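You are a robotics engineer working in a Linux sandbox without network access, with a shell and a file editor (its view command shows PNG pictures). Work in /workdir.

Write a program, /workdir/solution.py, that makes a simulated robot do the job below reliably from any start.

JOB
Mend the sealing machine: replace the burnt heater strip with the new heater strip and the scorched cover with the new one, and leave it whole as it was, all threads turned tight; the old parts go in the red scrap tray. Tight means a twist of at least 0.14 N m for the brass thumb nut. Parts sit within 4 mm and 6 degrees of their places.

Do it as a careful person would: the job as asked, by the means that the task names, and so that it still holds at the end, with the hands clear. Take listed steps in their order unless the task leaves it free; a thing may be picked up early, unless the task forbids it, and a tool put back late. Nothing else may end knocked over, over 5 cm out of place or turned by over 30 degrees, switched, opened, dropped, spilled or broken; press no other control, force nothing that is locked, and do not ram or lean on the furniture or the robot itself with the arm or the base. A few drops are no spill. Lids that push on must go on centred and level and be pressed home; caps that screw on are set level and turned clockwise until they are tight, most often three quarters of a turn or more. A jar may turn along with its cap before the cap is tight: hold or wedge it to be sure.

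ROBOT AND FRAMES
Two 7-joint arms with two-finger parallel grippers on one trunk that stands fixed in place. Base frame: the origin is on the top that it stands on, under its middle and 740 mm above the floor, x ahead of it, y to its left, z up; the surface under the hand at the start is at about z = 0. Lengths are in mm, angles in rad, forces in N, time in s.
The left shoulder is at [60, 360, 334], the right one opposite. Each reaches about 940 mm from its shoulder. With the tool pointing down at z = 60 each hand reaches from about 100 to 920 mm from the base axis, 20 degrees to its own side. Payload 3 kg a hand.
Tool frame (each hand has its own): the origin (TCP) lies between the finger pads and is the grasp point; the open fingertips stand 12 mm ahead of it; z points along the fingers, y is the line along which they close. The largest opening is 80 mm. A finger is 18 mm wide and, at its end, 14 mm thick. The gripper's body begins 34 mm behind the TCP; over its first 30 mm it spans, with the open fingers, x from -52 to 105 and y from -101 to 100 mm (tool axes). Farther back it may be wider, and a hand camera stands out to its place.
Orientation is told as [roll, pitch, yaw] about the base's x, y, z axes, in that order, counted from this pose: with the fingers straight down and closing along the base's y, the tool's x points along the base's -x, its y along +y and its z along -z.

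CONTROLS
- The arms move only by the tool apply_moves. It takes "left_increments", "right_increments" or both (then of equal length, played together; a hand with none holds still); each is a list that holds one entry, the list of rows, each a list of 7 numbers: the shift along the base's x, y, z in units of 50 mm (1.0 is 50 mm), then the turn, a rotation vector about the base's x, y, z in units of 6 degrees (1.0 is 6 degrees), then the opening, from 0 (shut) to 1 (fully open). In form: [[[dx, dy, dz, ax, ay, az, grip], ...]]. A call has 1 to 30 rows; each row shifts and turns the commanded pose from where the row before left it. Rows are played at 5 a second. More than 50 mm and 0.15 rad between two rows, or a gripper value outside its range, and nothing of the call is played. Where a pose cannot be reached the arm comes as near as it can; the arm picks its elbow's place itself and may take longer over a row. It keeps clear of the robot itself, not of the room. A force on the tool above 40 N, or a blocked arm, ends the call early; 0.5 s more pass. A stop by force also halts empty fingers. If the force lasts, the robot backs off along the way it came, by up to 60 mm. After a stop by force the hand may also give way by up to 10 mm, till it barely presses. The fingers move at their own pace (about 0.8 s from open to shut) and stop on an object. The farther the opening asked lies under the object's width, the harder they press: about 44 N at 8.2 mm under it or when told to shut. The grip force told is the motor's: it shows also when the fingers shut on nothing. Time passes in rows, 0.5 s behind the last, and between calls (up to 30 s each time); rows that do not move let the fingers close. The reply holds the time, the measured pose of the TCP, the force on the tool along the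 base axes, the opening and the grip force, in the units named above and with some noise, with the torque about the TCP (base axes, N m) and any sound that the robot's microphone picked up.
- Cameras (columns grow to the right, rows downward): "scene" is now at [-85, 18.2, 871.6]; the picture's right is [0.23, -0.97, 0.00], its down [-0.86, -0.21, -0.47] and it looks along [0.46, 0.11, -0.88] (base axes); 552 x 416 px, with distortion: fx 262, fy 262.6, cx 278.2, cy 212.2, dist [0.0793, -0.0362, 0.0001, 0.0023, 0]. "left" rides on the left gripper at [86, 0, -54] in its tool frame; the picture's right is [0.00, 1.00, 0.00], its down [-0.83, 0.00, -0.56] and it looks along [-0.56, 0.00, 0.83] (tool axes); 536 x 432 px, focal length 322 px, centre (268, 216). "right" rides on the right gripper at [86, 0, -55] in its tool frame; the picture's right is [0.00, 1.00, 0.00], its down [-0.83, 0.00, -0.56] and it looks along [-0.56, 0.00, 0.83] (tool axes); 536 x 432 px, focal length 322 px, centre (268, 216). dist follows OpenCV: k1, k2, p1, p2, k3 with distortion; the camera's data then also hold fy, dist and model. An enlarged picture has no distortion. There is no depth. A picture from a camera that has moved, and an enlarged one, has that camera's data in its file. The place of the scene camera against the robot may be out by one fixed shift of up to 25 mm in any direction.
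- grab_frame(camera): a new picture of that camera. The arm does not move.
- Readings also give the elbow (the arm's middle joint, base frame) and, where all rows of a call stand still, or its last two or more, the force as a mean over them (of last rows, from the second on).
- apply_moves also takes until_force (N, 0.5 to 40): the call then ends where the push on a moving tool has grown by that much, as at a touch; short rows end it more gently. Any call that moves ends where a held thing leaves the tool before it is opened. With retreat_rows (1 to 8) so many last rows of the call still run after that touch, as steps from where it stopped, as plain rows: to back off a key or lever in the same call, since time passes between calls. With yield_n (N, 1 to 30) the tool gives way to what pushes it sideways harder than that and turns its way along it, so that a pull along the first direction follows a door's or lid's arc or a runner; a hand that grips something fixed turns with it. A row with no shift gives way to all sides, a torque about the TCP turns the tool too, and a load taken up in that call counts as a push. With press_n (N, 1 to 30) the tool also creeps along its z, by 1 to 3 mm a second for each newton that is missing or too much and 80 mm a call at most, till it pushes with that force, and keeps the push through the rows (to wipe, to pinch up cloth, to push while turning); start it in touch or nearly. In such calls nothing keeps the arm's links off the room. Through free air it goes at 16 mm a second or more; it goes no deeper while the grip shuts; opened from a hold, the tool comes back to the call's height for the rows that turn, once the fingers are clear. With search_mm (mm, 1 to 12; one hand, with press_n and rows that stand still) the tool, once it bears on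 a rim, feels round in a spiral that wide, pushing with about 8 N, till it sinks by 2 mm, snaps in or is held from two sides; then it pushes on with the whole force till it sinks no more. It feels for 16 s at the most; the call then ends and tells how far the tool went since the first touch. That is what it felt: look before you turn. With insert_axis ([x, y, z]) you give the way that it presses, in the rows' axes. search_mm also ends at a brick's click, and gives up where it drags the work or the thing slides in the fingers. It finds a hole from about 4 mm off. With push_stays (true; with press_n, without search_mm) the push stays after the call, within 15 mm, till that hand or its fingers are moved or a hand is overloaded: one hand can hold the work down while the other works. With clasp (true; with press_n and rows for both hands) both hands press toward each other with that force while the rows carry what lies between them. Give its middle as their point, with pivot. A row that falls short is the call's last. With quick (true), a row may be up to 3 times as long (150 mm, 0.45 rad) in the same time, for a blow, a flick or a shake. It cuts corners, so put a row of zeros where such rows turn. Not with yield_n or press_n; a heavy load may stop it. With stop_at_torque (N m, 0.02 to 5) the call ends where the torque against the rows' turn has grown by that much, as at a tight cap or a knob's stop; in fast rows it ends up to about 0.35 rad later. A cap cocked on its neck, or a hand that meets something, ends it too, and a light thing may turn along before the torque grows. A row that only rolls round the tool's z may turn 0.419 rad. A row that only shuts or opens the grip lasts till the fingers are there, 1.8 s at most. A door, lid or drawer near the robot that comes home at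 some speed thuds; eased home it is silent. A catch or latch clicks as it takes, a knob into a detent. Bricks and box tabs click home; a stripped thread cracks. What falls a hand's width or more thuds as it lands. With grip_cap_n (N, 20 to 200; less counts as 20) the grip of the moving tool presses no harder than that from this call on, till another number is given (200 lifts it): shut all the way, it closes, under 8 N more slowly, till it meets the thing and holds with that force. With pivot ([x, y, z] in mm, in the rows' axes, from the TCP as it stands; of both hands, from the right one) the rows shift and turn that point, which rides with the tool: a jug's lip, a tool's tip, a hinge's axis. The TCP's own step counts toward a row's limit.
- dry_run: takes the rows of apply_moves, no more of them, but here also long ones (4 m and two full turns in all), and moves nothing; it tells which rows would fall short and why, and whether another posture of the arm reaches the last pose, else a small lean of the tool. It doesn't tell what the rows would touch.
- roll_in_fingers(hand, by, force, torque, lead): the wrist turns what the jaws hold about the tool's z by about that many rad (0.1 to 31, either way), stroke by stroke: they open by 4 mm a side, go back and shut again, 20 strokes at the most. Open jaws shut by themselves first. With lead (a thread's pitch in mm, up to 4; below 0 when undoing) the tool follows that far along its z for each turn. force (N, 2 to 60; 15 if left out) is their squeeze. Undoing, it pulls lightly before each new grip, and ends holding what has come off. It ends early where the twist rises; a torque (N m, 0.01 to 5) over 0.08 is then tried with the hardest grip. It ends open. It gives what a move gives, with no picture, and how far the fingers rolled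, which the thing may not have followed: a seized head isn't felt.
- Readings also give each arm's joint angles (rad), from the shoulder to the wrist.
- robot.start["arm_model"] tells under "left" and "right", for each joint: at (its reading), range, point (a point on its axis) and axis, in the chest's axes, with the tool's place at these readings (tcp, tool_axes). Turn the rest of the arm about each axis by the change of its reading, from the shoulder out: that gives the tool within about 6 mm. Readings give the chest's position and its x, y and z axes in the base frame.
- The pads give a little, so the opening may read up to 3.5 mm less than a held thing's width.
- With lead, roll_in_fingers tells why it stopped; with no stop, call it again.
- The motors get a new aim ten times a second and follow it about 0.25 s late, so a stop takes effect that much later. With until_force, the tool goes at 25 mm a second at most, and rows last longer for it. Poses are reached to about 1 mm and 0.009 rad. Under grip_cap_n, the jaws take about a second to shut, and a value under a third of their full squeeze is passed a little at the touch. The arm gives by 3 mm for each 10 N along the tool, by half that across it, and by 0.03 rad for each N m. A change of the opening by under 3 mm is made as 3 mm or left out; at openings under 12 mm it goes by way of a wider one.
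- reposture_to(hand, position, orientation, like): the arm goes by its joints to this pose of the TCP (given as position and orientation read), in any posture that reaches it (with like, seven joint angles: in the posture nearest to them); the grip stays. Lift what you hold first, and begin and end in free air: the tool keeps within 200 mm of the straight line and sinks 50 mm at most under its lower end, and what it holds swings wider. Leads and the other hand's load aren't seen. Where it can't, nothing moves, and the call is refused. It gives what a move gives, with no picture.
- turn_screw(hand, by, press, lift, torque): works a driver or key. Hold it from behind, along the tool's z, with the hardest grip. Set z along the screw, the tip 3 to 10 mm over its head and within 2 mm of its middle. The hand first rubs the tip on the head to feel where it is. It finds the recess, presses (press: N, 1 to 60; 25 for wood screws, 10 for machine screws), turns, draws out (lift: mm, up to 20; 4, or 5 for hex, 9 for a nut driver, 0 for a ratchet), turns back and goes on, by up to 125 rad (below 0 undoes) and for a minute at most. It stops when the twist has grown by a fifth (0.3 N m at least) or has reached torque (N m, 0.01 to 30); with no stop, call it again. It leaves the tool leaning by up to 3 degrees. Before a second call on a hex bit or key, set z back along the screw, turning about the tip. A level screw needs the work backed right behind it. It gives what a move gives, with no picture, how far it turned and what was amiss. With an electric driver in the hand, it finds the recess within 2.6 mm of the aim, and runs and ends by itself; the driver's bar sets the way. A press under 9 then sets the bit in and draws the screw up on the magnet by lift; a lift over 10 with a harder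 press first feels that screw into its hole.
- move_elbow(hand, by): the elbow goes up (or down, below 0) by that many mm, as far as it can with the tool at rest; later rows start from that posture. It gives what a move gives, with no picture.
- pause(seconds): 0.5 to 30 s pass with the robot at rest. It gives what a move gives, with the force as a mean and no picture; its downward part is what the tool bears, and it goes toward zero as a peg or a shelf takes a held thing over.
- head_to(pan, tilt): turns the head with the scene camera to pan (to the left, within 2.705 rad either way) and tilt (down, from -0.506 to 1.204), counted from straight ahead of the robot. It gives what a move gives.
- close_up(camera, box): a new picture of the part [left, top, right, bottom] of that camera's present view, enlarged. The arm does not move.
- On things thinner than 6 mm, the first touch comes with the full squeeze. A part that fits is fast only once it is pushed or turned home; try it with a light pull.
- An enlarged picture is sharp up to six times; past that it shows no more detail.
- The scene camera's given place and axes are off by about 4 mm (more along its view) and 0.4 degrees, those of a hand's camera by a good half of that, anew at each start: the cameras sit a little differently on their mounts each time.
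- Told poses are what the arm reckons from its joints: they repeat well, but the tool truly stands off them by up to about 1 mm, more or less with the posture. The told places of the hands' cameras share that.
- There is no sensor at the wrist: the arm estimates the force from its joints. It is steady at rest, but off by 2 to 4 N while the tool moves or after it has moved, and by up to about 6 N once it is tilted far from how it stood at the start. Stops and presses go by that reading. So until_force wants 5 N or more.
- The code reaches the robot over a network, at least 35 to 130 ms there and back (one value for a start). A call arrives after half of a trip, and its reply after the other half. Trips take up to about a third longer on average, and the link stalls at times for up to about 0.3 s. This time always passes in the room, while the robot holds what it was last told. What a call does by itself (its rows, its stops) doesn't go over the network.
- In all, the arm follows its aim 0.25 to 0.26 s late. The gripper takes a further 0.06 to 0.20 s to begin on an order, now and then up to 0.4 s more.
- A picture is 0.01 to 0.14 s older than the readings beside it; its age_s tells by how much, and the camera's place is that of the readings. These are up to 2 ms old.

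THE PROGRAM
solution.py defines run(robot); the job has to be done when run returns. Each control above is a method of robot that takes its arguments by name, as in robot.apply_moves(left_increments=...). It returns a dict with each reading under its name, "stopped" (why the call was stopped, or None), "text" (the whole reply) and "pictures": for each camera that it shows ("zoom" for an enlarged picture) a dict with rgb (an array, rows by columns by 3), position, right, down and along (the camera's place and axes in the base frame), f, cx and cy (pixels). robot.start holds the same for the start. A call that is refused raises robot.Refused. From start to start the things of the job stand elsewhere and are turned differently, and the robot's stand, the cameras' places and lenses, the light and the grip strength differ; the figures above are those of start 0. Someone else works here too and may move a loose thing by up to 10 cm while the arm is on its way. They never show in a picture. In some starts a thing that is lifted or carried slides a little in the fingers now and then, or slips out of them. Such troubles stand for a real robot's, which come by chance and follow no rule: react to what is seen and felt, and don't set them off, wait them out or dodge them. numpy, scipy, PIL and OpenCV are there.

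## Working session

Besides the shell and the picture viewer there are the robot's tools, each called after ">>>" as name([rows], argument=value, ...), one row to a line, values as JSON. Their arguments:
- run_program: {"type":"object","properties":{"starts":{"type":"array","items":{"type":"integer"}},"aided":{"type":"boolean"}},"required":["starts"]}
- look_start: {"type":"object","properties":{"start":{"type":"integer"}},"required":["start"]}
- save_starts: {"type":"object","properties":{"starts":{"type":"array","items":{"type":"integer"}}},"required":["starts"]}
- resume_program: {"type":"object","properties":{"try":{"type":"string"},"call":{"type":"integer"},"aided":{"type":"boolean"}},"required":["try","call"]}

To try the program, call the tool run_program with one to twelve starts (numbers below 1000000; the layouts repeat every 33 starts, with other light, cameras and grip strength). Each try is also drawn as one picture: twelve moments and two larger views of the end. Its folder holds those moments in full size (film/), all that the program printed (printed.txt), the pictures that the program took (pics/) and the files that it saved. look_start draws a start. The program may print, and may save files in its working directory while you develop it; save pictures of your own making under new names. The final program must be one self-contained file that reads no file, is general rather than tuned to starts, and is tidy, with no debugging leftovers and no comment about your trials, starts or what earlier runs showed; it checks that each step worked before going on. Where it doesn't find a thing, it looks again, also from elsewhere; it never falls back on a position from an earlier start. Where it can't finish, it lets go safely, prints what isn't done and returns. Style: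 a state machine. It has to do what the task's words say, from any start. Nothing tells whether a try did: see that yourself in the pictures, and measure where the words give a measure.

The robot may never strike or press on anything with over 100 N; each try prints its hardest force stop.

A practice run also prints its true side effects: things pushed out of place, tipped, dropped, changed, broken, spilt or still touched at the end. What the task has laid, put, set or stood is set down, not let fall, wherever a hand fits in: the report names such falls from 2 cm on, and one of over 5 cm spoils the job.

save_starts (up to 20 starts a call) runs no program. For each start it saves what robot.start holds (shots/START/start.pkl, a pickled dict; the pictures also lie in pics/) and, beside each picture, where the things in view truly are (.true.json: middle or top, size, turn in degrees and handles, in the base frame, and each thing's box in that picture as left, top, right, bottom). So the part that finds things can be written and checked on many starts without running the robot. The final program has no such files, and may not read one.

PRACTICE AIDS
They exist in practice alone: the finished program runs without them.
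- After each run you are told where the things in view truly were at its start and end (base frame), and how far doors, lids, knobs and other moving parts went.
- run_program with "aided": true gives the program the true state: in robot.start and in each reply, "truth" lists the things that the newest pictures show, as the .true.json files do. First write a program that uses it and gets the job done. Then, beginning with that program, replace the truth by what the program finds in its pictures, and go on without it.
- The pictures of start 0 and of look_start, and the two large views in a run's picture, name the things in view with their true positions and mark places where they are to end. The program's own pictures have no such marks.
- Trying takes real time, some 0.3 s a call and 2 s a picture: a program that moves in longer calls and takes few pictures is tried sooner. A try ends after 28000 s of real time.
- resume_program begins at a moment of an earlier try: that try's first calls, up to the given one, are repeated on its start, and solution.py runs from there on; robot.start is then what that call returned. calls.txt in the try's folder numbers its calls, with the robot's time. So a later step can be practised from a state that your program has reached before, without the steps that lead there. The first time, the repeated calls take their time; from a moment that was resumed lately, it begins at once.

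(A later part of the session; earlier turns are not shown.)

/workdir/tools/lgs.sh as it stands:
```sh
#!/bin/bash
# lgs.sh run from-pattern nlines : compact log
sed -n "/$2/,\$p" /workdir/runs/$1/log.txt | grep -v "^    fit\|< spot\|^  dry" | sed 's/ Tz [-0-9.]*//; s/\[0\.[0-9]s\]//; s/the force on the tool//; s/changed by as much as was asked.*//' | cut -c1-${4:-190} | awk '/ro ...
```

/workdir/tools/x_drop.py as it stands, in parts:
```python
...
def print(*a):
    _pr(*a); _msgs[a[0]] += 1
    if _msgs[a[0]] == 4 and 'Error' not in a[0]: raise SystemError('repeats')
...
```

```bash
cd /workdir; bash tools/lgs.sh 042_start221 "STATE new_strip_on" 110 210
```

```text
== STATE new_strip_on call 203 t 395.9
  < route left   -> z320 (234.5 405.0 110.5 | 180.0 -30.0 173.93) 
  #205 403.1 L apply n15 [234.0, 405.2, 110.7] [-6.2 29.9 -0. ] F [0.5, -0.4, 0.8] w 26.2 q [ 0.9 -1.3  0.4]   
  #206 404.4 L move_ n0 [234.5, 404.7, 110.6] [-6.2 30.   0. ] F [1.0, 0.1, 0.5] w 26.2 q [ 0.7 -1.   0.2] {'by': 120}  {'left hand out of reach, a': 'row 1'}
  < hover new strip  -> (-35.0 0.0 7.5 | 180.0 -30.0 180.00) 
  #208 405.9 L apply n3 [251.9, 403.3, 53.5] [-6.2 29.9 -0.2] F [0.5, -0.3, 0.9] w 26.2 q [ 1.1 -1.2 -0.2]   
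  #210 407.5 L apply n4 [251.5, 402.8, 53.2] [-6.2 29.9 -0.1] F [0.6, -0.6, 1.2] w 26.2 q [ 1.1 -1.2 -0.2]   
  #211 411.8 L apply n19 [235.5, 404.2, 26.3] [-6.2 29.9 -0.1] F [0.2, -0.7, 0.9] w 26.2 q [ 0.9 -0.8 -0.4] {'until_force': 8.0}  
  < close_in new strip  -> True 
  #213 413.4 L apply n2 [235.6, 404.0, 25.5] [-6.2 30.  -0.1] F [0.2, -0.4, 0.8] w 13.1 q [ 0.9 -0.8 -0.4]   
  < close_on new strip -> True 
  #214 418.0 L apply n19 [235.4, 404.0, 48.7] [-6.2 29.5 -0.1] F [1.0, -0.4, -2.7] w 13.1 q [ 1.  -1.1 -0.1] {'until_force': 12.0}  
  #215 418.9 L apply n2 [236.1, 404.6, 58.4] [-6.6 29.6  0. ] F [0.4, 0.9, -3.1] w 13.3 q [ 1.  -1.2  0. ]   
HOLD new strip pic 40 (0.1 -0.4 5.0 | 0.1 -10.6 -0.62) TE [ 0.   0.2 26.1] -0.21 tilt 12
   (1 None)
  < route left   -> z90 (235.4 404.9 82.4 | 180.0 -40.7 174.55) 
  #218 422.1 L apply n7 [238.6, 405.4, 82.1] [-6.  39.9  0. ] F [9.5, 0.7, -0.6] w 13.3 q [ 1.  -1.2 -0. ]   
HOLD new strip pic 41 (0.2 -0.4 0.4 | 0.0 -1.7 -0.75) TE [-0.2  0.1  6. ] -0.38 tilt 4
  #220 423.6 L apply n4 [235.2, 405.9, 53.1] [-5.9 42.9 -0.4] F [1.4, 5.8, 4.6] w 13.8 q [ 1.  -1.  -0.3]   
  #221 425.0 L apply n4 [235.3, 405.5, 52.8] [-5.5 42.2 -0.3] F [0.5, 4.8, 3.0] w 13.8 q [ 1.  -1.  -0.3]   
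  #222 426.4 L apply n4 [235.4, 404.7, 52.7] [-4.6 42.3  0. ] F [1.8, 6.2, 1.3] w 14.0 q [ 1.  -1.  -0.3]   
  #223 427.3 L apply n20 [236.2, 405.0, 53.2] [-5.4 42.3 -0.2] F [2.8, 5.4, -0.9] w 13.8 q [ 1.  -1.  -0.3] {'until_force': 6} stopped in row 2 (left hand):  
  < lower_onto     -> 20.28 
  #225 429.4 L apply n4 [241.9, 403.5, 76.1] [-3.5 40.4  0.7] F [14.6, 2.4, -5.6] w 13.3 q [ 1.1 -1.2 -0.1]   
PRINT new_strip_on: the new strip does not come to lie.
== STATE regroup call 225 t 429.4
  < route right   -> z350 (400.0 -250.0 350.0 | 180.0 0.0 180.00) 
  #227 431.4 R apply n6 [400.0, -250.1, 349.9] [-0.3  0.2 -0.1] F [-1.8, 0.4, -0.9] w 80.0 q [0.3 0.  0.3]   
  #228 432.1 R repos n0 [400.0, -250.1, 349.9] [-0.3  0.2 -0.1] F [-1.7, 0.4, -0.9] w 80.0 q [0.3 0.  0.3]   
   (1 None)
  #229 433.7 L apply n30 [241.6, 403.9, 89.0] [-4.1 40.4  0.6] F [2.6, -1.2, -0.1] w 13.3 q [ 1.1 -1.3  0.1] {'until_force': 15} stopped in row 2 (left hand):  
  #230 436.7 L repos n0 [520.2, 439.8, 420.0] [-0.1  0.2  0. ] F [-0.2, -0.5, -0.3] w 13.3 q [-0.2  0.1 -0.2]   
== STATE new_strip_on call 230 t 436.7
   (1 None)
  < route left   -> z420 (235.4 404.8 82.4 | 180.0 -42.3 175.32) 
  #232 441.0 L apply n17 [239.4, 404.9, 83.8] [-4.7 42.1  0.2] F [10.7, 0.6, 2.1] w 13.3 q [-0.2  0.1 -0.1]   
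  #234 442.5 L apply n4 [235.8, 405.9, 53.7] [-5.7 40.6  0.1] F [3.4, 4.7, 4.1] w 13.3 q [-0.2  0.1 -0. ]   
  #235 443.9 L apply n4 [235.1, 405.5, 53.3] [-6.2 41.2 -0.3] F [2.6, 4.9, 2.7] w 13.6 q [-0.2  0.1 -0. ]   
  #236 445.2 L apply n4 [235.1, 405.3, 52.9] [-5.2 41.2  0.1] F [3.6, 6.7, 3.0] w 13.8 q [-0.2  0.1 -0. ]   
  #237 446.4 L apply n20 [235.4, 405.7, 50.8] [-5.9 40.9 -0.1] F [3.0, 2.9, -1.2] w 13.3 q [-0.2  0.1 -0. ] {'until_force': 6} stopped in row 3 (left hand):  
HOLD new strip pic 44 (-0.4 -0.6 -4.9 | -0.3 8.7 -1.05) TE [-0.6  0.1 22.7] 0.27 tilt 9
  < lower_onto     -> 13.08 
  #239 448.4 L apply n4 [239.4, 404.8, 75.8] [-4.5 40.1  0.5] F [14.0, 1.5, -4.0] w 13.3 q [-0.2  0.1 -0. ]   
PRINT new_strip_on: the new strip does not come to lie.
== STATE regroup call 239 t 448.4
  < route right   -> z350 (400.0 -250.0 350.0 | 180.0 0.0 180.00) 
  #241 450.4 R apply n6 [400.0, -250.0, 349.8] [-0.3  0.2 -0.1] F [-0.5, 0.3, -1.2] w 80.0 q [0.3 0.  0.3]   
  #242 451.1 R repos n0 [400.0, -250.0, 349.8] [-0.3  0.2 -0.1] F [-0.6, 0.3, -1.2] w 80.0 q [0.3 0.  0.3]   
   (1 None)
  #243 453.0 L apply n30 [238.5, 405.1, 95.5] [-5.1 39.3  0.7] F [2.1, -1.1, 0.2] w 13.3 q [-0.2  0.1 -0.1] {'until_force': 15} stopped in row 3 (left hand):  
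  #244 455.0 L repos n0 [519.7, 440.2, 420.5] [ 0.1  0.  -0.1] F [0.2, -0.1, -0.1] w 13.3 q [-0.3  0.1 -0.2]   
== STATE new_strip_on call 244 t 455.0
  < route left   -> z420 (234.1 101.1 115.0 | -180.0 -32.4 91.68) 
  #246 460.6 L apply n24 [235.0, 101.4, 113.7] [-88.4  32.5   0.2] F [-0.7, -1.0, 0.3] w 13.1 q [ 0.3  0.7 -0.2]   
  #247 461.4 L move_ n0 [235.1, 101.4, 113.7] [-88.4  32.5   0.2] F [-0.6, -1.0, 0.3] w 13.1 q [ 0.3  0.7 -0.2] {'by': 120}  {'left hand out of reach, a': 'row 1'}
HOLD new strip pic 45 (1.8 0.6 3.7 | 0.2 -9.3 1.09) TE [-0.5 -1.3 23.3] -0.34 tilt 11
  #249 463.3 L apply n3 [234.7, 103.4, 117.6] [-89.7  41.5  -0.4] F [-0.1, -1.6, 1.1] w 13.1 q [ 0.4  0.7 -0.1]   
  #250 464.7 L apply n4 [259.0, 102.6, 95.7] [-89.7  41.4  -0.4] F [0.4, -0.5, 1.2] w 13.1 q [ 0.4  0.7 -0.1]   
  #251 471.3 L apply n30 [259.2, 102.8, 75.8] [-89.7  41.5  -0.4] F [0.1, -1.1, 0.7] w 13.1 q [ 0.4  0.6 -0. ] {'until_force': 6}  
  #252 473.9 L apply n10 [259.2, 102.5, 71.0] [-89.9  41.7  -0.5] F [-1.1, -2.1, 1.8] w 13.1 q [ 0.4  0.7 -0. ] {'until_force': 6} stopped in row 10 (left hand):  
  < lower_onto   -> -1.34 
  #253 475.0 L apply n2 [259.2, 102.5, 71.0] [-89.9  41.7  -0.5] F [-1.1, -1.9, 2.2] w 26.2 q [ 0.4  0.7 -0. ]   
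  #254 476.2 L apply n3 [259.4, 89.0, 85.8] [-89.9  41.7  -0.5] F [-0.2, -0.5, 1.8] w 26.2 q [ 0.4  0.7 -0. ]   
  #255 477.4 L apply n3 [259.3, 88.9, 150.5] [-89.9  41.7  -0.5] F [-0.1, -1.9, 0.9] w 26.2 q [ 0.3  0.8 -0.2]   
== STATE left_nut_on call 256 t 477.4
  < route left   -> z420 (520.0 440.0 420.0 | 180.0 0.0 180.00) 
  #258 484.0 L apply n24 [519.7, 440.7, 420.7] [-0.2  0.2  0. ] F [0.9, -1.0, 0.5] w 80.0 q [-0.3  0.1 -0.2]   
  #259 486.6 L repos n0 [520.2, 440.2, 420.1] [ 0.1  0.2 -0.1] F [1.1, 0.0, 1.9] w 80.0 q [ 0.9 -0.9  0.2]   
  < route right   -> z350 (400.0 -250.0 350.0 | 180.0 0.0 180.00) 
  #261 488.6 R apply n6 [400.0, -250.0, 349.7] [-0.3  0.2 -0.1] F [-1.1, 1.0, -0.5] w 80.0 q [0.3 0.  0.3]   
  #262 489.4 R repos n0 [400.0, -250.0, 349.7] [-0.3  0.2 -0.1] F [-1.1, 1.0, -0.4] w 80.0 q [0.3 0.  0.3]   
  < route right   -> z349 (299.0 -17.8 151.0 | 180.0 0.0 179.80) 
  #264 493.9 R apply n16 [298.4, -17.6, 151.0] [ 0.1 -0.1  0.1] F [-1.3, 1.3, -1.1] w 30.6 q [0.5 0.5 0.9]   
  < hover left nut  -> (0.0 0.0 14.0 | 180.0 0.0 180.00) 
  #266 495.2 R apply n3 [299.9, -18.9, 97.9] [ 0.1 -0.1  0.1] F [-1.9, 0.3, -0.6] w 30.6 q [0.5 0.5 1.1]   
  #268 496.7 R apply n4 [299.9, -19.0, 97.7] [ 0.1 -0.1  0.1] F [-2.1, 1.5, 0.1] w 30.6 q [0.5 0.5 1.1]   
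  #269 498.0 R apply n4 [300.4, -19.0, 98.1] [ 0.1 -0.1  0.1] F [-2.0, 1.5, -1.0] w 30.6 q [0.5 0.5 1.1]   
  #270 502.4 R apply n19 [300.2, -18.3, 66.6] [ 0.1 -0.1  0.1] F [-0.4, 1.1, 1.0] w 30.6 q [0.5 0.4 1.2] {'until_force': 8.0}  
  < close_in left nut  -> True 
  #272 503.8 R apply n2 [300.3, -18.3, 66.6] [ 0.1 -0.1  0.1] F [-0.4, 0.9, 1.0] w 19.8 q [0.5 0.4 1.2]   
  < close_on left nut -> True 
  #273 508.1 R apply n19 [299.7, -18.8, 89.1] [ 0.1 -0.1  0.1] F [-2.0, 0.7, 0.0] w 19.8 q [0.5 0.4 1.1] {'until_force': 12.0}  
  #274 509.1 R apply n2 [299.6, -18.9, 99.5] [ 0.1 -0.1  0.1] F [-1.4, 0.8, -0.1] w 19.8 q [0.5 0.5 1.1]   
  < route right   -> z112 (259.3 194.2 113.0 | 180.0 0.0 -39.77) 
  #277 515.1 R apply n26 [259.1, 193.8, 112.0] [140.7  -0.3   0.2] F [-1.3, 0.8, -0.2] w 19.8 q [ 0.5  0.8 -0.8]   
  #278 516.8 R move_ n0 [258.9, 194.0, 112.4] [140.6  -0.4   0.2] F [-2.1, 0.9, -0.3] w 19.8 q [ 1.1  0.1 -1.2] {'by': 120}  {'right hand out of reach, ': 'row 1'}
  < over_stud left nut -> [ 50.23 230.23] 
  #283 519.1 R apply n7 [259.1, 193.6, 111.7] [100.3   0.2  -0.2] F [-1.3, 0.4, -0.1] w 19.8 q [ 1.2 -0.  -0.5]   
  #285 522.6 R apply n13 [259.0, 193.8, 112.1] [-179.6    0.4   -0.1] F [-1.3, 1.1, 0.0] w 19.8 q [ 1.   0.2 -1.8]   
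  < sight_stud left nut  -> None 
  #287 525.4 R apply n9 [257.8, 192.8, 99.0] [140.3   0.2   0. ] F [-1.1, 1.2, 0.2] w 19.8 q [ 1.1  0.1 -1.1]   
  #288 526.8 R apply n4 [257.7, 192.3, 99.2] [140.1  -0.2  -0.3] F [-1.6, 0.7, -0.8] w 19.8 q [ 1.1  0.1 -1.2]   
  #289 528.1 R apply n4 [258.0, 193.0, 98.8] [140.1  -0.1   0.1] F [-1.4, 0.5, 0.1] w 19.8 q [ 1.1  0.1 -1.2]   
  #290 532.7 R apply n25 [257.8, 192.8, 86.4] [140.1  -0.1   0.2] F [-1.3, -0.6, -1.5] w 19.8 q [ 1.1  0.1 -1.2] {'until_force': 6} stopped in row 20 (right hand):  
  < lower_onto    -> 0.33 
  #291 533.9 R apply n2 [257.8, 192.8, 86.4] [140.1  -0.1   0.2] F [-1.2, 0.3, -0.6] w 28.8 q [ 1.1  0.1 -1.2]   
  #292 534.9 R apply n2 [257.9, 192.8, 86.3] [140.4   0.1  -0.1] F [-1.6, 1.4, -0.4] w 28.8 q [ 1.1  0.1 -1.2]   
  #293 536.2 R apply n4 [258.1, 193.0, 86.4] [-129.1    0.     0.1] F [-2.5, -0.1, 0.2] w 28.8 q [ 0.8  0.4 -2.6]   
  #294 541.6 R apply n20 [257.9, 192.6, 86.5] [-129.3   -0.3    0. ] F [-2.1, 0.6, -0.4] w 28.8 q [ 0.8  0.4 -2.6]   
  #295 547.1 R apply n20 [257.8, 192.8, 86.3] [-129.2    0.2   -0.3] F [-1.5, 1.3, -0.6] w 28.8 q [ 0.8  0.4 -2.6]   
  #296 552.3 R apply n20 [258.5, 193.7, 86.0] [-129.3    0.2   -0.2] F [-1.4, 0.5, -0.6] w 28.8 q [ 0.8  0.4 -2.6]   
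  #297 557.3 R apply n20 [258.4, 192.6, 85.3] [-129.4   -0.3   -0.1] F [-1.2, 1.2, -0.3] w 28.8 q [ 0.8  0.4 -2.6]   
  #298 562.6 R apply n20 [258.1, 192.7, 84.9] [-129.5   -0.3    0. ] F [-1.6, 2.0, 0.2] w 28.8 q [ 0.8  0.4 -2.6]   
  #299 567.6 R apply n20 [258.4, 193.3, 84.8] [-129.2    0.3   -0.2] F [-1.6, 0.4, -0.5] w 28.8 q [ 0.8  0.4 -2.6]   
  #300 572.6 R apply n20 [258.4, 193.0, 84.3] [-129.3    0.    -0.1] F [-1.2, 0.9, -0.2] w 28.8 q [ 0.8  0.4 -2.6]   
  #301 577.5 R apply n20 [258.5, 192.4, 83.3] [-129.5    0.1    0. ] F [-1.4, 0.8, -0.6] w 28.8 q [ 0.8  0.4 -2.5]   
  #302 582.5 R apply n20 [258.4, 192.4, 83.4] [-129.4   -0.1    0. ] F [-1.2, 1.1, -1.0] w 28.8 q [ 0.8  0.4 -2.6]   
  #303 587.5 R apply n20 [258.9, 192.9, 82.8] [-129.4    0.1    0.2] F [-1.0, 1.6, -0.4] w 28.8 q [ 0.8  0.4 -2.6]   
  #304 592.6 R apply n20 [258.4, 192.4, 82.5] [-129.3    0.2    0. ] F [-0.8, 1.6, 0.0] w 28.8 q [ 0.8  0.4 -2.6]   
  #305 597.8 R apply n20 [258.7, 193.1, 82.4] [-129.3    0.1    0. ] F [-2.4, 0.0, -0.4] w 28.8 q [ 0.8  0.4 -2.6]   
```

View /workdir/pics/m.png

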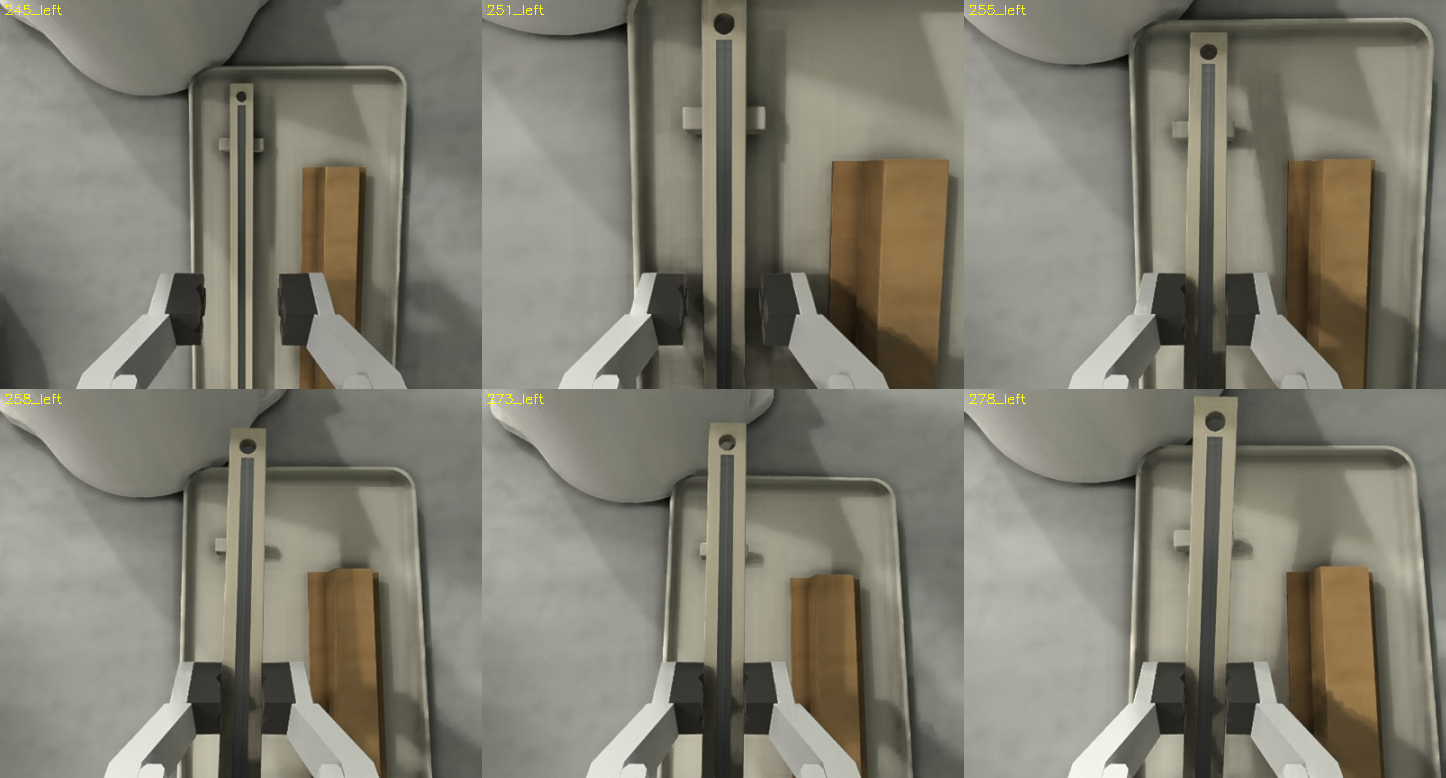

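```bash
cd /workdir; bash tools/lgs.sh 042_start227 "STATE right_nut_on" 62 230 | tail -42; grep "#357" runs/042_start227/log.txt
```

```text
  #354 669.4 R apply n4 [245.4, 30.7, 98.5] [70.2 -0.2 -0.3] F [0.7, 0.4, 0.7] w 19.8 q [ 0.9  0.2 -0. ]   
  #355 670.7 R apply n4 [244.6, 30.3, 98.6] [70.2 -0.2  0.4] F [-0.3, -0.4, -0.6] w 19.8 q [ 0.9  0.2 -0. ]   
  #356 672.1 R apply n4 [245.1, 30.7, 98.9] [70.2 -0.2 -0.3] F [0.3, -0.2, 0.0] w 19.8 q [ 0.9  0.2 -0. ]   
  #357 676.7 R apply n26 [244.9, 30.3, 86.2] [70.2 -0.1 -0.3] F [-0.1, -1.7, 1.1] w 19.8 q [ 0.9  0.2 -0. ] {'until_force': 6} stopped in row 20 (right hand):  passed its limit at 40 N (the readin 
  < lower_onto    -> 0.52 
  #358 677.9 R apply n2 [244.9, 30.3, 86.2] [70.2 -0.1 -0.3] F [-0.1, -0.7, 0.5] w 28.8 q [ 0.9  0.2 -0. ]   
  #359 678.8 R apply n2 [245.0, 30.4, 86.2] [70.2  0.2  0.1] F [-0.5, -1.0, -0.1] w 28.8 q [ 0.9  0.2 -0. ]   
  #360 680.2 R apply n4 [244.5, 30.7, 86.3] [160.5   0.1  -0.1] F [0.3, -1.8, -0.2] w 28.8 q [ 0.6  0.4 -1.5]   
  #361 685.2 R apply n20 [245.0, 30.4, 86.2] [160.3   0.2   0. ] F [-0.5, 0.6, 1.7] w 29.0 q [ 0.6  0.4 -1.5]   
  #362 690.2 R apply n20 [244.9, 30.4, 84.9] [160.5  -0.1   0.3] F [-0.6, 0.0, 1.6] w 28.8 q [ 0.7  0.4 -1.5]   
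  #363 695.3 R apply n20 [244.9, 30.6, 85.2] [160.1  -0.1  -0.1] F [0.2, -0.6, 0.7] w 29.0 q [ 0.6  0.5 -1.5]   
  #364 700.5 R apply n20 [244.6, 30.7, 85.0] [160.4   0.1   0.1] F [0.4, -0.9, 0.8] w 28.8 q [ 0.7  0.4 -1.5]   
  #365 705.7 R apply n20 [245.0, 30.4, 84.5] [160.4   0.1   0. ] F [0.6, -0.6, 1.0] w 28.8 q [ 0.7  0.4 -1.5]   
  #366 710.7 R apply n20 [244.7, 30.9, 84.0] [160.2   0.    0.4] F [-0.9, -0.5, 1.3] w 28.8 q [ 0.6  0.4 -1.5]   
  #367 715.6 R apply n20 [244.8, 30.7, 83.5] [160.2   0.   -0.1] F [0.0, -0.5, 0.8] w 28.8 q [ 0.7  0.4 -1.5]   
  #368 720.8 R apply n20 [244.9, 30.1, 83.1] [160.4  -0.1   0.3] F [-0.5, 0.3, 1.1] w 28.8 q [ 0.6  0.4 -1.5]   
  #369 725.8 R apply n20 [244.9, 30.3, 82.4] [160.4   0.   -0.2] F [-0.1, -0.2, 0.0] w 28.8 q [ 0.6  0.4 -1.5]   
  #370 730.9 R apply n20 [244.8, 30.5, 82.4] [160.1   0.    0.2] F [1.3, -0.9, 0.5] w 29.0 q [ 0.7  0.4 -1.5]   
  #371 735.9 R apply n20 [245.1, 30.4, 81.7] [160.4  -0.1  -0.1] F [-0.1, -0.2, 1.2] w 28.8 q [ 0.7  0.4 -1.5]   
  #372 740.9 R apply n20 [244.7, 30.5, 81.3] [160.3   0.1   0.1] F [-0.8, -0.5, 0.5] w 28.8 q [ 0.6  0.4 -1.5]   
  #373 745.9 R apply n20 [245.1, 30.0, 81.3] [160.1   0.1   0.1] F [0.5, -1.1, 0.6] w 29.0 q [ 0.7  0.4 -1.5]   
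  #374 747.2 R apply n4 [245.3, 30.0, 81.2] [69.7 -0.1  0.2] F [-0.8, -0.4, 0.4] w 29.0 q [ 1.   0.1 -0. ]   
  #375 748.6 R apply n4 [244.8, 30.5, 111.1] [70.2 -0.2  0.2] F [1.2, 1.0, 0.0] w 29.0 q [ 1.   0.2 -0.1]   
== STATE right_nut_tight call 375 t 748.6
  < route right   -> z112 (244.8 30.0 113.0 | -180.0 0.0 -109.83) 
  #377 750.5 R apply n6 [244.9, 30.5, 112.5] [70.2 -0.2  0.2] F [0.4, 0.7, -0.4] w 31.9 q [ 1.   0.2 -0.1]   
  < over_stud right nut -> [-19.83 160.17] 
  #382 752.7 R apply n7 [245.1, 30.1, 112.8] [30.1  0.2  0.3] F [0.4, -0.1, 1.0] w 31.9 q [1.  0.1 0.6]   
  #385 756.1 R apply n13 [244.8, 30.4, 112.4] [110.1  -0.2   0.2] F [0.5, 0.4, 1.8] w 31.9 q [ 0.9  0.3 -0.8]   
  < sight_stud right nut  -> None 
  #388 759.0 R apply n9 [244.6, 29.6, 103.4] [70.2 -0.2  0.2] F [-0.1, 0.8, 1.5] w 31.9 q [ 0.9  0.2 -0.1]   
  #389 760.3 R apply n4 [244.1, 29.3, 102.9] [70.3  0.3 -0.1] F [-0.5, 0.4, 1.8] w 31.9 q [ 0.9  0.2 -0. ]   
  #390 763.1 R apply n11 [244.3, 29.6, 81.8] [70.3  0.3 -0.1] F [0.4, 0.4, 0.5] w 31.9 q [ 0.9  0.2 -0. ] {'until_force': 8.0}  
  #391 764.1 R apply n2 [243.9, 29.8, 81.6] [110.5   0.3  -0.1] F [-0.3, 0.1, 0.6] w 29.0 q [ 0.9  0.2 -0.7]   
  #392 765.1 R pause n0 [244.0, 29.7, 81.6] [110.    0.3  -0.1] F [-0.5, -0.2, 0.5] w 29.0 q [ 0.9  0.2 -0.7] {'seconds': 0.5}  
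  #393 766.2 R pause n0 [244.0, 29.7, 81.6] [110.    0.3  -0.1] F [-0.7, -0.1, 0.5] w 29.0 q [ 0.9  0.2 -0.7] {'seconds': 0.5}  
  #394 767.3 R pause n0 [244.1, 29.7, 81.6] [110.    0.3  -0.1] F [-0.6, -0.1, 0.7] w 29.0 q [ 0.9  0.2 -0.7] {'seconds': 0.5}  
  < twist  -> -0.08 
  #395 768.5 R apply n2 [244.0, 29.7, 81.6] [110.    0.3  -0.1] F [-0.9, -0.3, 1.1] w 20.9 q [ 0.9  0.2 -0.7]   
  #396 769.5 R apply n2 [244.0, 29.7, 81.6] [106.7   0.3  -0.1] F [0.4, -0.7, 0.4] w 20.9 q [ 0.9  0.2 -0.6]   
  #397 770.5 R apply n2 [244.0, 29.9, 81.6] [102.6   0.3  -0.1] F [0.0, -0.6, 0.8] w 20.9 q [ 0.9  0.2 -0.5]   
  #398 771.4 R apply n2 [244.2, 29.2, 81.6] [98.5  0.3 -0. ] F [0.8, -1.3, 1.2] w 20.9 q [ 0.9  0.2 -0.5]   
  #357 676.7 R apply n26 [244.9, 30.3, 86.2] [70.2 -0.1 -0.3] F [-0.1, -1.7, 1.1] Tz 0.1 w 19.8 q [ 0.9  0.2 -0. ] {'until_force': 6} stopped in row 20 (right hand): the force on the tool passed its limit at 40 N (the readin 
```

```bash
cd /workdir; cat runs/041_start215/printed.txt; cat runs/041_start222/printed.txt; grep -n -i "stop" runs/041_start215/calls.txt | tail -12 | cut -c1-250; echo; grep -n -i "stop" runs/041_start222/calls.txt | tail -12 | cut -c1-250; tail -5 runs/041_start222/calls.txt | cut -c1-250
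```

```text
right_nut_on: the hand was stopped while turning the right nut.
The sealer is mended.
right_nut_on: the right nut has left the fingers.
right_nut_on: the hand was stopped while turning the right nut.
The sealer is mended.

584 1072.6 s dry_run
585 1077.0 s apply_moves
586 1077.0 s grab_frame
587 1077.6 s dry_run
588 1082.6 s apply_moves
```

```bash
cd /workdir; python3 - <<'E'
for r in ('041_start215','041_start222'):
    L=[l.split() for l in open(f'/workdir/runs/{r}/calls.txt') if l[0].isdigit()]
    out=[];t0=0
    for l in L:
        t=float(l[1]); n=int(l[0])
        if 330<n<470: out.append(f"{n}:{l[3][:2]}{t-t0:.1f}")
        t0=t
    print(r,' '.join(out)); print()
E
ls runs/041_start215/pics | grep png | tr '\n' ' '; head -3 runs/041_start215/calls.txt
```

```text
041_start215 331:ap1.3 332:ap1.4 333:ap1.4 334:ap1.4 335:ap4.6 336:ap1.1 337:ap1.0 338:ap1.4 339:ap5.1 340:ap5.2 341:ap5.4 342:ap5.5 343:ap5.2 344:ap5.0 345:ap5.1 346:ap5.2 347:ap5.0 348:ap5.1 349:ap5.2 350:ap5.2 351:ap1.6 352:ap1.2 353:dr0.1 354:ap1.8 355:re0.7 356:dr0.2 357:ap5.0 358:re0.7 359:dr0.2 360:ap4.5 361:dr0.1 362:dr0.1 363:dr0.0 364:dr0.1 365:ap2.0 366:gr0.0 367:cl0.1 368:ap3.2 369:gr0.1 370:cl0.1 371:ap2.6 372:ap1.4 373:ap2.8 374:ap0.9 375:pa1.1 376:pa1.1 377:pa1.0 378:ap1.2 379:ap1.0 380:ap0.9 381:ap1.0 382:ap1.0 383:ap0.9 384:ap1.0 385:ap1.0 386:ap0.9 387:ap1.0 388:ap1.0 389:ap0.9 390:ap1.2 391:ap1.0 392:ap1.3 393:dr0.3 394:ap4.6 395:re0.7 396:dr0.2 397:ap1.7 398:re2.7 399:dr0.1 400:ap5.2 401:gr0.1 402:ap1.2 403:gr0.0 404:ap1.4 405:ap1.4 406:ap4.4 407:gr0.1 408:ap1.4 409:ap4.3 410:ap1.0 411:gr0.1 412:dr0.1 413:ap6.4 414:mo0.9 415:gr0.0 416:ap1.0 417:ap1.4 418:ap1.4 419:ap1.4 420:ap1.3 421:ap1.4 422:ap1.4 423:ap6.8 424:ap1.2 425:ap1.1 426:ap1.2 427:gr0.1 428:dr0.3 429:ap5.3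 430:re2.6 431:dr0.2 432:ap1.8 433:re0.9 434:dr0.1 435:ap3.6 436:gr0.0 437:ap1.6 438:gr0.1 439:ap1.5 440:ap4.4 441:gr0.1 442:ap2.0 443:ap4.3 444:ap1.0 445:gr0.1 446:dr2.1 447:ap5.6 448:gr0.0 449:ap1.1 450:ap1.4 451:ap6.3 452:ap1.2 453:ap1.2 454:ap1.1 455:gr0.1 456:dr0.6 457:ap2.3 458:ap1.4 459:ap1.4 460:ap3.9 461:ap2.1 462:ap2.2 463:ap2.2 464:ap1.7 465:ap2.2 466:dr0.1 467:ap4.8 468:gr0.1 469:dr0.5

041_start222 331:ap1.0 332:ap1.0 333:ap1.0 334:ap1.2 335:ap0.9 336:ap1.4 337:dr0.3 338:ap5.6 339:gr0.1 340:ap1.2 341:gr0.1 342:ap1.4 343:ap4.4 344:gr0.1 345:ap1.4 346:ap3.8 347:ap1.8 348:dr0.1 349:ap3.4 350:gr0.1 351:dr0.7 352:ap2.4 353:gr0.1 354:dr0.6 355:ap3.0 356:gr0.1 357:dr13.5 358:ap1.7 359:re0.8 360:dr0.2 361:ap4.0 362:re0.9 363:dr0.3 364:ap4.6 365:gr0.2 366:ap1.3 367:gr0.1 368:ap1.4 369:ap4.4 370:gr0.1 371:ap1.2 372:ap4.4 373:ap1.0 374:gr0.1 375:dr0.2 376:ap3.8 377:dr0.0 378:dr0.1 379:dr0.1 380:dr0.1 381:ap2.0 382:gr0.0 383:ap3.2 384:gr0.1 385:ap2.5 386:ap1.4 387:ap1.4 388:ap1.4 389:ap1.3 390:ap1.4 391:ap4.7 392:ap1.2 393:ap1.0 394:ap1.5 395:ap5.2 396:ap5.0 397:ap5.2 398:ap5.0 399:ap4.9 400:ap5.2 401:ap5.0 402:ap5.0 403:ap5.0 404:ap5.3 405:ap5.3 406:ap0.9 407:ap0.9 408:dr0.2 409:ap1.7 410:re0.8 411:dr0.2 412:ap6.4 413:re1.7 414:dr0.1 415:ap4.8 416:dr0.1 417:dr0.1 418:dr0.1 419:dr0.0 420:ap2.0 421:gr0.1 422:cl0.1 423:ap3.2 424:gr0.1 425:cl0.0 426:ap2.7 427:ap1.4 428:ap2.8 429:ap1.0 430:pa1.1 431:pa1.1 432:pa1.0 433:ap1.2 434:ap1.7 435:ap1.0 436:ap1.0 437:ap1.1 438:ap1.2 439:ap1.0 440:ap0.9 441:ap1.8 442:ap1.0 443:ap1.0 444:ap0.9 445:ap1.0 446:ap1.0 447:ap1.0 448:ap1.0 449:ap1.0 450:ap1.0 451:ap0.9 452:ap1.0 453:ap1.0 454:ap2.3 455:ap2.0 456:ap1.4 457:ap4.6 458:ap4.8 459:ap4.7 460:ap1.4 461:ap1.4 462:dr0.1 463:ap1.8 464:dr0.1 465:dr0.1 466:dr0.0 467:dr0.1 468:ap2.0 469:gr0.1

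000_left.png 000_right.png 000_scene.png 014_right.png 015_right.png 016_right.png 019_right.png 023_right.png 027_right.png 029_right.png 035_right.png 040_right.png 045_right.png 053_right.png 057_right.png 059_right.png 064_right.png 069_right.png 073_right.png 084_right.png 093_right.png 094_zoom.png 096_right.png 097_zoom.png 134_right.png 141_right.png 151_right.png 152_zoom.png 154_right.png 155_zoom.png 191_right.png 199_right.png 202_right.png 204_right.png 207_right.png 212_right.png 215_right.png 225_right.png 234_left.png 235_left.png 236_left.png 240_left.png 242_left.png 246_left.png 250_left.png 255_left.png 265_left.png 275_right.png 277_right.png 280_right.png 285_right.png 294_right.png 296_right.png 328_right.png 329_zoom.png 331_right.png 332_zoom.png 354_right.png 356_right.png 359_right.png 364_right.png 372_right.png 374_right.png 415_right.png 416_zoom.png 418_right.png 419_zoom.png 451_left.png 453_left.png 457_left.png 461_left.png 465_left.png 478_left.png 487_right.png 489_right.png 492_right.png 497_right.png 500_right.png 507_right.png 521_right.png 524_right.png 1 1.0 s apply_moves
2 1.9 s apply_moves
3 2.0 s dry_run
```

```bash
cd /workdir; cat > solution.py <<'E'
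def run(robot):
    s = robot.start
    print(s.get("stopped"))
    print(s.get("text"))
    robot.grab_frame(camera="right")
    robot.close_up(camera="right", box=[188, 260, 348, 389])
    print(robot.pause(seconds=1)["text"])
E
```

```text
(no output)
```

>>> resume_program(try="041_start222", call=406)

```text
start 222: the program ran to its end; ended at 811 s after 3 calls; force stops 2, the hardest at 40 N; side effects: post nut is still touched; picture: runs/043_start222/film.png
truly, at the start (base frame, mm): bar sealer middle [225.0, 91.0, 44.0], turned -90.0 degrees; new heater strip middle [310.0, 404.0, 21.0], turned -2.0 degrees; new cover middle [312.0, 466.0, 15.0], turned -2.0 degrees; clip frame middle [200.0, 91.0, 66.0], turned -90.0 degrees; brass thumb nut middle [201.0, 219.0, 74.0], turned -90.0 degrees; brass thumb nut middle [200.0, -37.0, 74.0], turned -90.0 degrees; burnt heater strip middle [200.0, 91.0, 65.0], turned -90.0 degrees; scorched cover middle [200.0, 91.0, 61.0], turned -90.0 degrees; red scrap tray top [289.0, -214.0, 6.0], turned -91.0 degrees; sealer leaflet middle [455.0, 102.0, 133.0], turned -92.0 degrees; bar sealer arm middle [323.0, 90.0, 122.0], turned to 135.0 degrees (shut 0.0, open 135.0); spares tray middle [311.0, 440.0, 9.0], turned -92.0 degrees
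truly, at the end (base frame, mm): bar sealer middle [225.0, 90.0, 44.0], turned -90.0 degrees; new heater strip middle [200.0, 90.0, 65.0], turned -90.0 degrees; new cover middle [312.0, 466.0, 15.0], turned -2.0 degrees; brass thumb nut middle [200.0, 219.0, 74.0], turned -11.0 degrees; brass thumb nut middle [199.0, -37.0, 74.0], turned 137.0 degrees; burnt heater strip middle [289.0, -246.0, 9.0], turned 180.0 degrees; bar sealer arm middle [322.0, 90.0, 122.0], turned to 135.0 degrees (shut 0.0, open 135.0); red scrap tray middle [289.0, -214.0, 12.0], turned -91.0 degrees; sealer leaflet middle [455.0, 102.0, 133.0], turned -92.0 degrees
truly, parts that move: bar sealer arm turns from 0 (shut) to 135 (open) degrees: 135 at the start, 135 to 135 on the way, 135 at the end
stopped in row 1 (right hand): the force on the tool passed its limit at 40 N (the readings are from after the stop); the commanded pose is now the measured one
time_s: 808.9
left_position: [519.7, 439.6, 420.3]
left_orientation: [0.003, -0.002, -0.003]
left_contact_force: [2.1, 0.5, -0.6]
left_torque: [-0.04, 0.29, 0.13]
left_width: 79.7
left_grasp_force: 0.0
left_joint angles: [0.92, -0.529, -0.904, 2.145, -0.422, 1.361, 0.176]
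left_elbow: [41.8, 491.0, 633.0]
right_position: [199.2, -37.7, 81.6]
right_orientation: [0.0, 0.0, 2.793]
right_contact_force: [-0.2, 1.6, 1.4]
right_torque: [0.0, 0.07, -0.16]
right_width: 20.1
right_grasp_force: 18.0
right_joint angles: [0.529, 0.065, 0.59, 2.868, -0.164, 0.223, -1.515]
right_elbow: [113.1, -276.0, 645.0]
right joints allow a turn about the tool's z of: [3.665, -2.793]
chest position: [-0.1, 0.1, 334.1]
chest axes: [[1.0, 0.0, 0.0], [0.0, 1.0, 0.0], [0.0, 0.0, 1.0]]
head pan, tilt: [0.141, 1.148]
stops so far: 2, the hardest at 40 N
stopped in row 1 (right hand): the force on the tool passed its limit at 40 N (the readings are from after the stop); the commanded pose is now the measured one
time_s: 810.6
left_position: [519.8, 439.5, 420.3]
left_orientation: [0.003, -0.002, -0.003]
left_contact_force: [2.1, 0.6, -0.7]
left_mean force: [2.11, 0.49, -0.65]
left_torque: [-0.07, 0.29, 0.14]
left_width: 79.7
left_grasp_force: 0.1
left_joint angles: [0.92, -0.529, -0.904, 2.145, -0.422, 1.361, 0.176]
left_elbow: [41.8, 491.0, 633.0]
right_position: [199.3, -37.7, 81.6]
right_orientation: [0.0, 0.0, 2.793]
right_contact_force: [1.2, 1.5, 0.5]
right_mean force: [1.04, 1.48, 0.34]
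right_torque: [-0.05, 0.15, -0.21]
right_width: 20.1
right_grasp_force: 0.7
right_joint angles: [0.529, 0.065, 0.59, 2.868, -0.164, 0.223, -1.515]
right_elbow: [114.1, -276.0, 644.9]
chest position: [-0.1, 0.1, 334.1]
chest axes: [[1.0, 0.0, 0.0], [0.0, 1.0, 0.0], [0.0, 0.0, 1.0]]
head pan, tilt: [0.141, 1.148]
stops so far: 2, the hardest at 40 N
```

```bash
cd /workdir; cat tools/t_state.py; cat tools/x_drop.py; for n in 1 3 5 18 19 22 30 32; do echo "== $n"; grep -E "^PRINT|^SOUGHT|^DROP" runs/040_start$n/log.txt | tail -40 | awk '{k=$0} k!=p{print} {p=k}' | tac | awk '/^DROP/{print; exit} {print}' | tac | cut -c1-130 | head -12; done
```

```text
# offline: a Job in a saved state with a robot that always reaches
from t_plan import *
import pickle
ALL=[WHOLE_SEALER, SEALER, TRAY, SPARES_TRAY, FRAME, OLD_COVER, NEW_COVER, OLD_STRIP, NEW_STRIP, *NUTS]
def load(path):
    S=pickle.load(open(path,'rb')); N={p.name:p for p in ALL}; j=Job(Fake()); j.state,j.step=S['state'],S['step']; j.hand=getattr(j,S['working'])
    j.at.update({N[p]:q for p,q in S['at'].items()}); j.room.leaflet=[Solid(c) for c in S['leaflet'][0]],S['leaflet'][1]
    for n,k in S['lies'].items(): N[n].assume(k)
    for h in (j.left,j.right): vars(h).update(S['hands'][h.side]); h.load=N.get(h.load); h.readings[h.side+'_width']=h.load.hold.width if h.load else h.opening
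    return j
def ps(P):
    r=Rotation.from_matrix(P[:3,:3]).as_euler('xyz',degrees=True); return '(%.1f %.1f %.1f | %.1f %.1f %.1f)'%(*P[:3,3],*r)
_follow = Hand.follow; _G['dropped'] = set(); _G['rng'] = None
_CARRY = 'frame_off old_cover_out right_nut_off left_nut_off old_strip_out new_strip_on left_nut_on right_nut_on new_cover_on frame_on'.split()
def _fo(self, poses, opening=None, **o):
    job = _G['job']
    if _G['rng'] is None:
        _G['rng'] = np.random.default_rng(int(abs(job.right.aim[0, 3]) * 1000 + abs(job.left.aim[1, 3]) * 77) + __SEED__); _G['which'] = __WHICH__(_G['rng']); L('WHICH', _G['which'])
    if self.load and job.state not in _G['dropped'] and not o and len(poses) > 6 and distance(poses[0], poses[-1]) > 40 and job.state in _G['which']:
        _G['dropped'].add(job.state); k = int(_G['rng'].uniform(0.15, 1) * (len(poses) - 2)); g = self.opening
        L('DROP', self.load.name, _ps(poses[k] @ self.held))
        self.play([(p, g) for p in poses[:k]] + [(p, self.read("width") + 10) for p in poses[k:k + 2]]); self.grip(0); self.grip(0)
        return _follow(self, poses[k + 2:], opening, **o)
    return _follow(self, poses, opening, **o)
Hand.follow = _fo
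_ret = Job.retrieve
def _r(self):
    try: r = _ret(self); _G['fails'] = 0; return r
    except Setback:
        _G['fails'] = _G.get('fails', 0) + 1
        if _G['fails'] > 1: raise SystemError('gave up seeking')
        raise
Job.retrieve = _r
__SEED__ = 2
__WHICH__ = lambda rng: _CARRY[rng.integers(0, 7):]
_reg = Job.regroup
def _rg(self):
    if _G['t'] > 2600: raise SystemError('time')
    return _reg(self)
Job.regroup = _rg
_pr = print; _msgs = Counter()
def print(*a):
    _pr(*a); _msgs[a[0]] += 1
    if _msgs[a[0]] == 4 and 'Error' not in a[0]: raise SystemError('repeats')
_reaches = Hand.reaches
def _re(self, poses):
    _G['dry'] = _G.get('dry', 0) + 1
    if _G['dry'] > 1200: raise SystemError('dry runs')
    return _reaches(self, poses)
Hand.reaches = _re
== 1
DROP right nut (265.3 -3.3 98.0 | 0.0 0.1 63.61)
PRINT right_nut_on: the right nut has left the fingers.
SOUGHT right nut lie 1 (369.5 -1.8 0.0 | 0.0 0.0 136.38) truth err [0.5 0.2 4. ] -89.62 tilt 90
PRINT right_nut_on: no hand can get at the right nut.
PRINT      ~^^^^^^^^^^^^^^^
== 3
DROP new strip (315.5 273.4 186.7 | -0.0 0.1 -13.17)
PRINT new_strip_on: the new strip has left the fingers.
SOUGHT new strip lie 3 (331.9 277.5 0.0 | 0.0 0.0 -56.29) truth err [-0.1  1.5  0. ] -0.29 tilt 90
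PRINT new_strip_on: no hand can get at the new strip.
PRINT      ~^^^^^^^^^^^^^^^
== 5
DROP scorched cover (180.0 -4.6 104.8 | -0.0 0.1 46.04)
PRINT old_cover_out: the scorched cover has left the fingers.
SOUGHT scorched cover lie 0 (75.6 61.2 17.2 | 55.9 0.1 76.85) truth err [-8.4  2.2 17.2] -0.15 tilt 57
PRINT old_cover_out: the scorched cover is not felt where it was seen.
PRINT retrieve: the right hand was stopped on its way.
SOUGHT scorched cover lie 0 (74.5 61.0 18.6 | 56.6 -0.0 77.89) truth err [-8.5  2.  18.6] -0.11 tilt 56
PRINT old_cover_out: the scorched cover is not felt where it was seen.
SOUGHT scorched cover lie 0 (74.8 61.1 15.4 | 55.2 -0.6 78.24) truth err [-8.2  2.1 15.4] 0.24 tilt 55
PRINT old_cover_out: the scorched cover is not felt where it was seen.
SOUGHT scorched cover lie 0 (72.8 61.1 18.1 | 54.8 -0.2 79.49) truth err [-9.2  1.1 18.1] -0.51 tilt 53
PRINT old_cover_out: the scorched cover is not felt where it was seen.
PRINT ^^
== 18
DROP left nut (277.0 -125.1 47.0 | -0.1 -43.9 53.26)
PRINT left_nut_on: the left nut has left the fingers.
SOUGHT left nut lie 0 (289.3 -114.9 6.0 | 0.0 0.0 56.95) truth err [ 0.3 -0.9  0. ] -33.05 tilt 0
PRINT left_nut_on: no hand can get at the left nut.
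PRINT       ~^^^^^^^^^^^^^^^
== 19
DROP scorched cover (249.5 -8.7 101.9 | -0.0 -0.0 37.63)
PRINT old_cover_out: the scorched cover has left the fingers.
SOUGHT scorched cover lie 2 (293.3 -14.7 0.0 | 0.0 0.0 0.21) truth err [1.3 1.3 0. ] 0.21 tilt 180
PRINT old_cover_out: the scorched cover has been dragged out.
SOUGHT scorched cover lie 2 (281.2 0.5 5.9 | 34.9 0.5 0.11) truth err [ 1.2  6.5 11.9] 0.11 tilt 146
PRINT old_cover_out: the scorched cover has been dragged out.
SOUGHT scorched cover lie 3 (280.8 -16.5 -3.4 | -32.6 -0.5 -0.77) truth err [  0.8 -10.5   5.6] 0.23 tilt 124
PRINT old_cover_out: the scorched cover is not felt where it was seen.
SOUGHT scorched cover lie 3 (280.7 -17.1 -4.0 | -32.6 -0.2 -0.89) truth err [  0.7 -10.1   5. ] 0.11 tilt 124
PRINT old_cover_out: no hand can get at the scorched cover.
PRINT ~^^^^^^^^^^^^^^^
== 22
DROP new strip (299.1 244.0 202.8 | 0.1 -0.0 -39.41)
PRINT new_strip_on: the new strip has left the fingers.
SOUGHT new strip lie 0 (181.6 303.2 40.6 | 7.2 -16.6 -26.31) truth err [ 0.6 -0.8 40.6] -0.31 tilt 18
PRINT new_strip_on: the new strip does not come free.
PRINT new_strip_on: the new strip has left the fingers.
SOUGHT new strip lie 0 (185.3 300.7 40.1 | -7.9 16.6 157.59) truth err [ 0.3  0.7 40.1] -0.41 tilt 18
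PRINT new_strip_on: the new strip does not come free.
PRINT new_strip_on: the new strip is not caught by the fingers.
SOUGHT new strip lie 0 (182.5 300.3 40.1 | -8.4 16.3 157.96) truth err [ 0.5  0.3 40.1] -0.04 tilt 18
PRINT new_strip_on: the new strip does not come free.
PRINT new_strip_on: the new strip is not caught by the fingers.
SOUGHT new strip lie 0 (181.7 299.7 40.1 | -8.3 16.3 157.79) truth err [ 0.7 -0.3 40.1] -0.21 tilt 18
== 30
DROP new strip (309.4 330.3 116.0 | -0.1 -0.4 -28.74)
PRINT new_strip_on: the new strip has left the fingers.
SOUGHT new strip lie 3 (272.3 397.0 0.0 | 0.0 0.0 -5.84) truth err [3.3 4.  0. ] 0.16 tilt 90
PRINT new_strip_on: the new strip has been tipped over.
SOUGHT new strip lie 2 (283.2 458.2 18.0 | 0.0 0.0 3.94) truth err [13.2  2.2  0. ] -0.06 tilt 180
PRINT new_strip_on: the new strip has left the fingers.
SOUGHT new strip lie 2 (274.0 327.7 0.0 | 0.0 0.0 -21.66) truth err [13.  -2.3  0. ] 0.34 tilt 180
PRINT new_strip_on: the new strip has been dragged out.
SOUGHT new strip lie 2 (233.8 355.1 0.0 | 0.0 0.0 -17.84) 
PRINT new_strip_on: the right hand was stopped on its way.
PRINT new_strip_on: the new strip is not seen where it was left.
SOUGHT new strip lie 2 (251.0 349.7 0.0 | 0.0 0.0 -17.91) 
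== 32
DROP new cover (229.1 238.6 96.2 | -0.0 0.0 -43.91)
PRINT new_cover_on: the new cover has left the fingers.
SOUGHT new cover lie 2 (232.7 274.0 0.0 | 0.0 0.0 1.06) truth err [ 0.7 -0.   0. ] 0.06 tilt 180
PRINT new_cover_on: the new cover has been dragged out.
SOUGHT new cover lie 2 (290.2 288.4 0.0 | 0.0 0.0 1.15) truth err [0.2 1.4 0. ] 0.15 tilt 180
PRINT new_cover_on: the new cover has been dragged out.
SOUGHT new cover lie 2 (266.3 287.9 0.0 | 0.0 0.0 1.26) truth err [0.3 0.9 0. ] 0.26 tilt 180
PRINT new_cover_on: the new cover has been dragged out.
SOUGHT new cover lie 2 (242.2 288.3 0.0 | 0.0 0.0 1.13) truth err [0.2 0.3 0. ] 0.13 tilt 180
PRINT new_cover_on: the new cover has been dragged out.
PRINT ^^^^^^^^^
```

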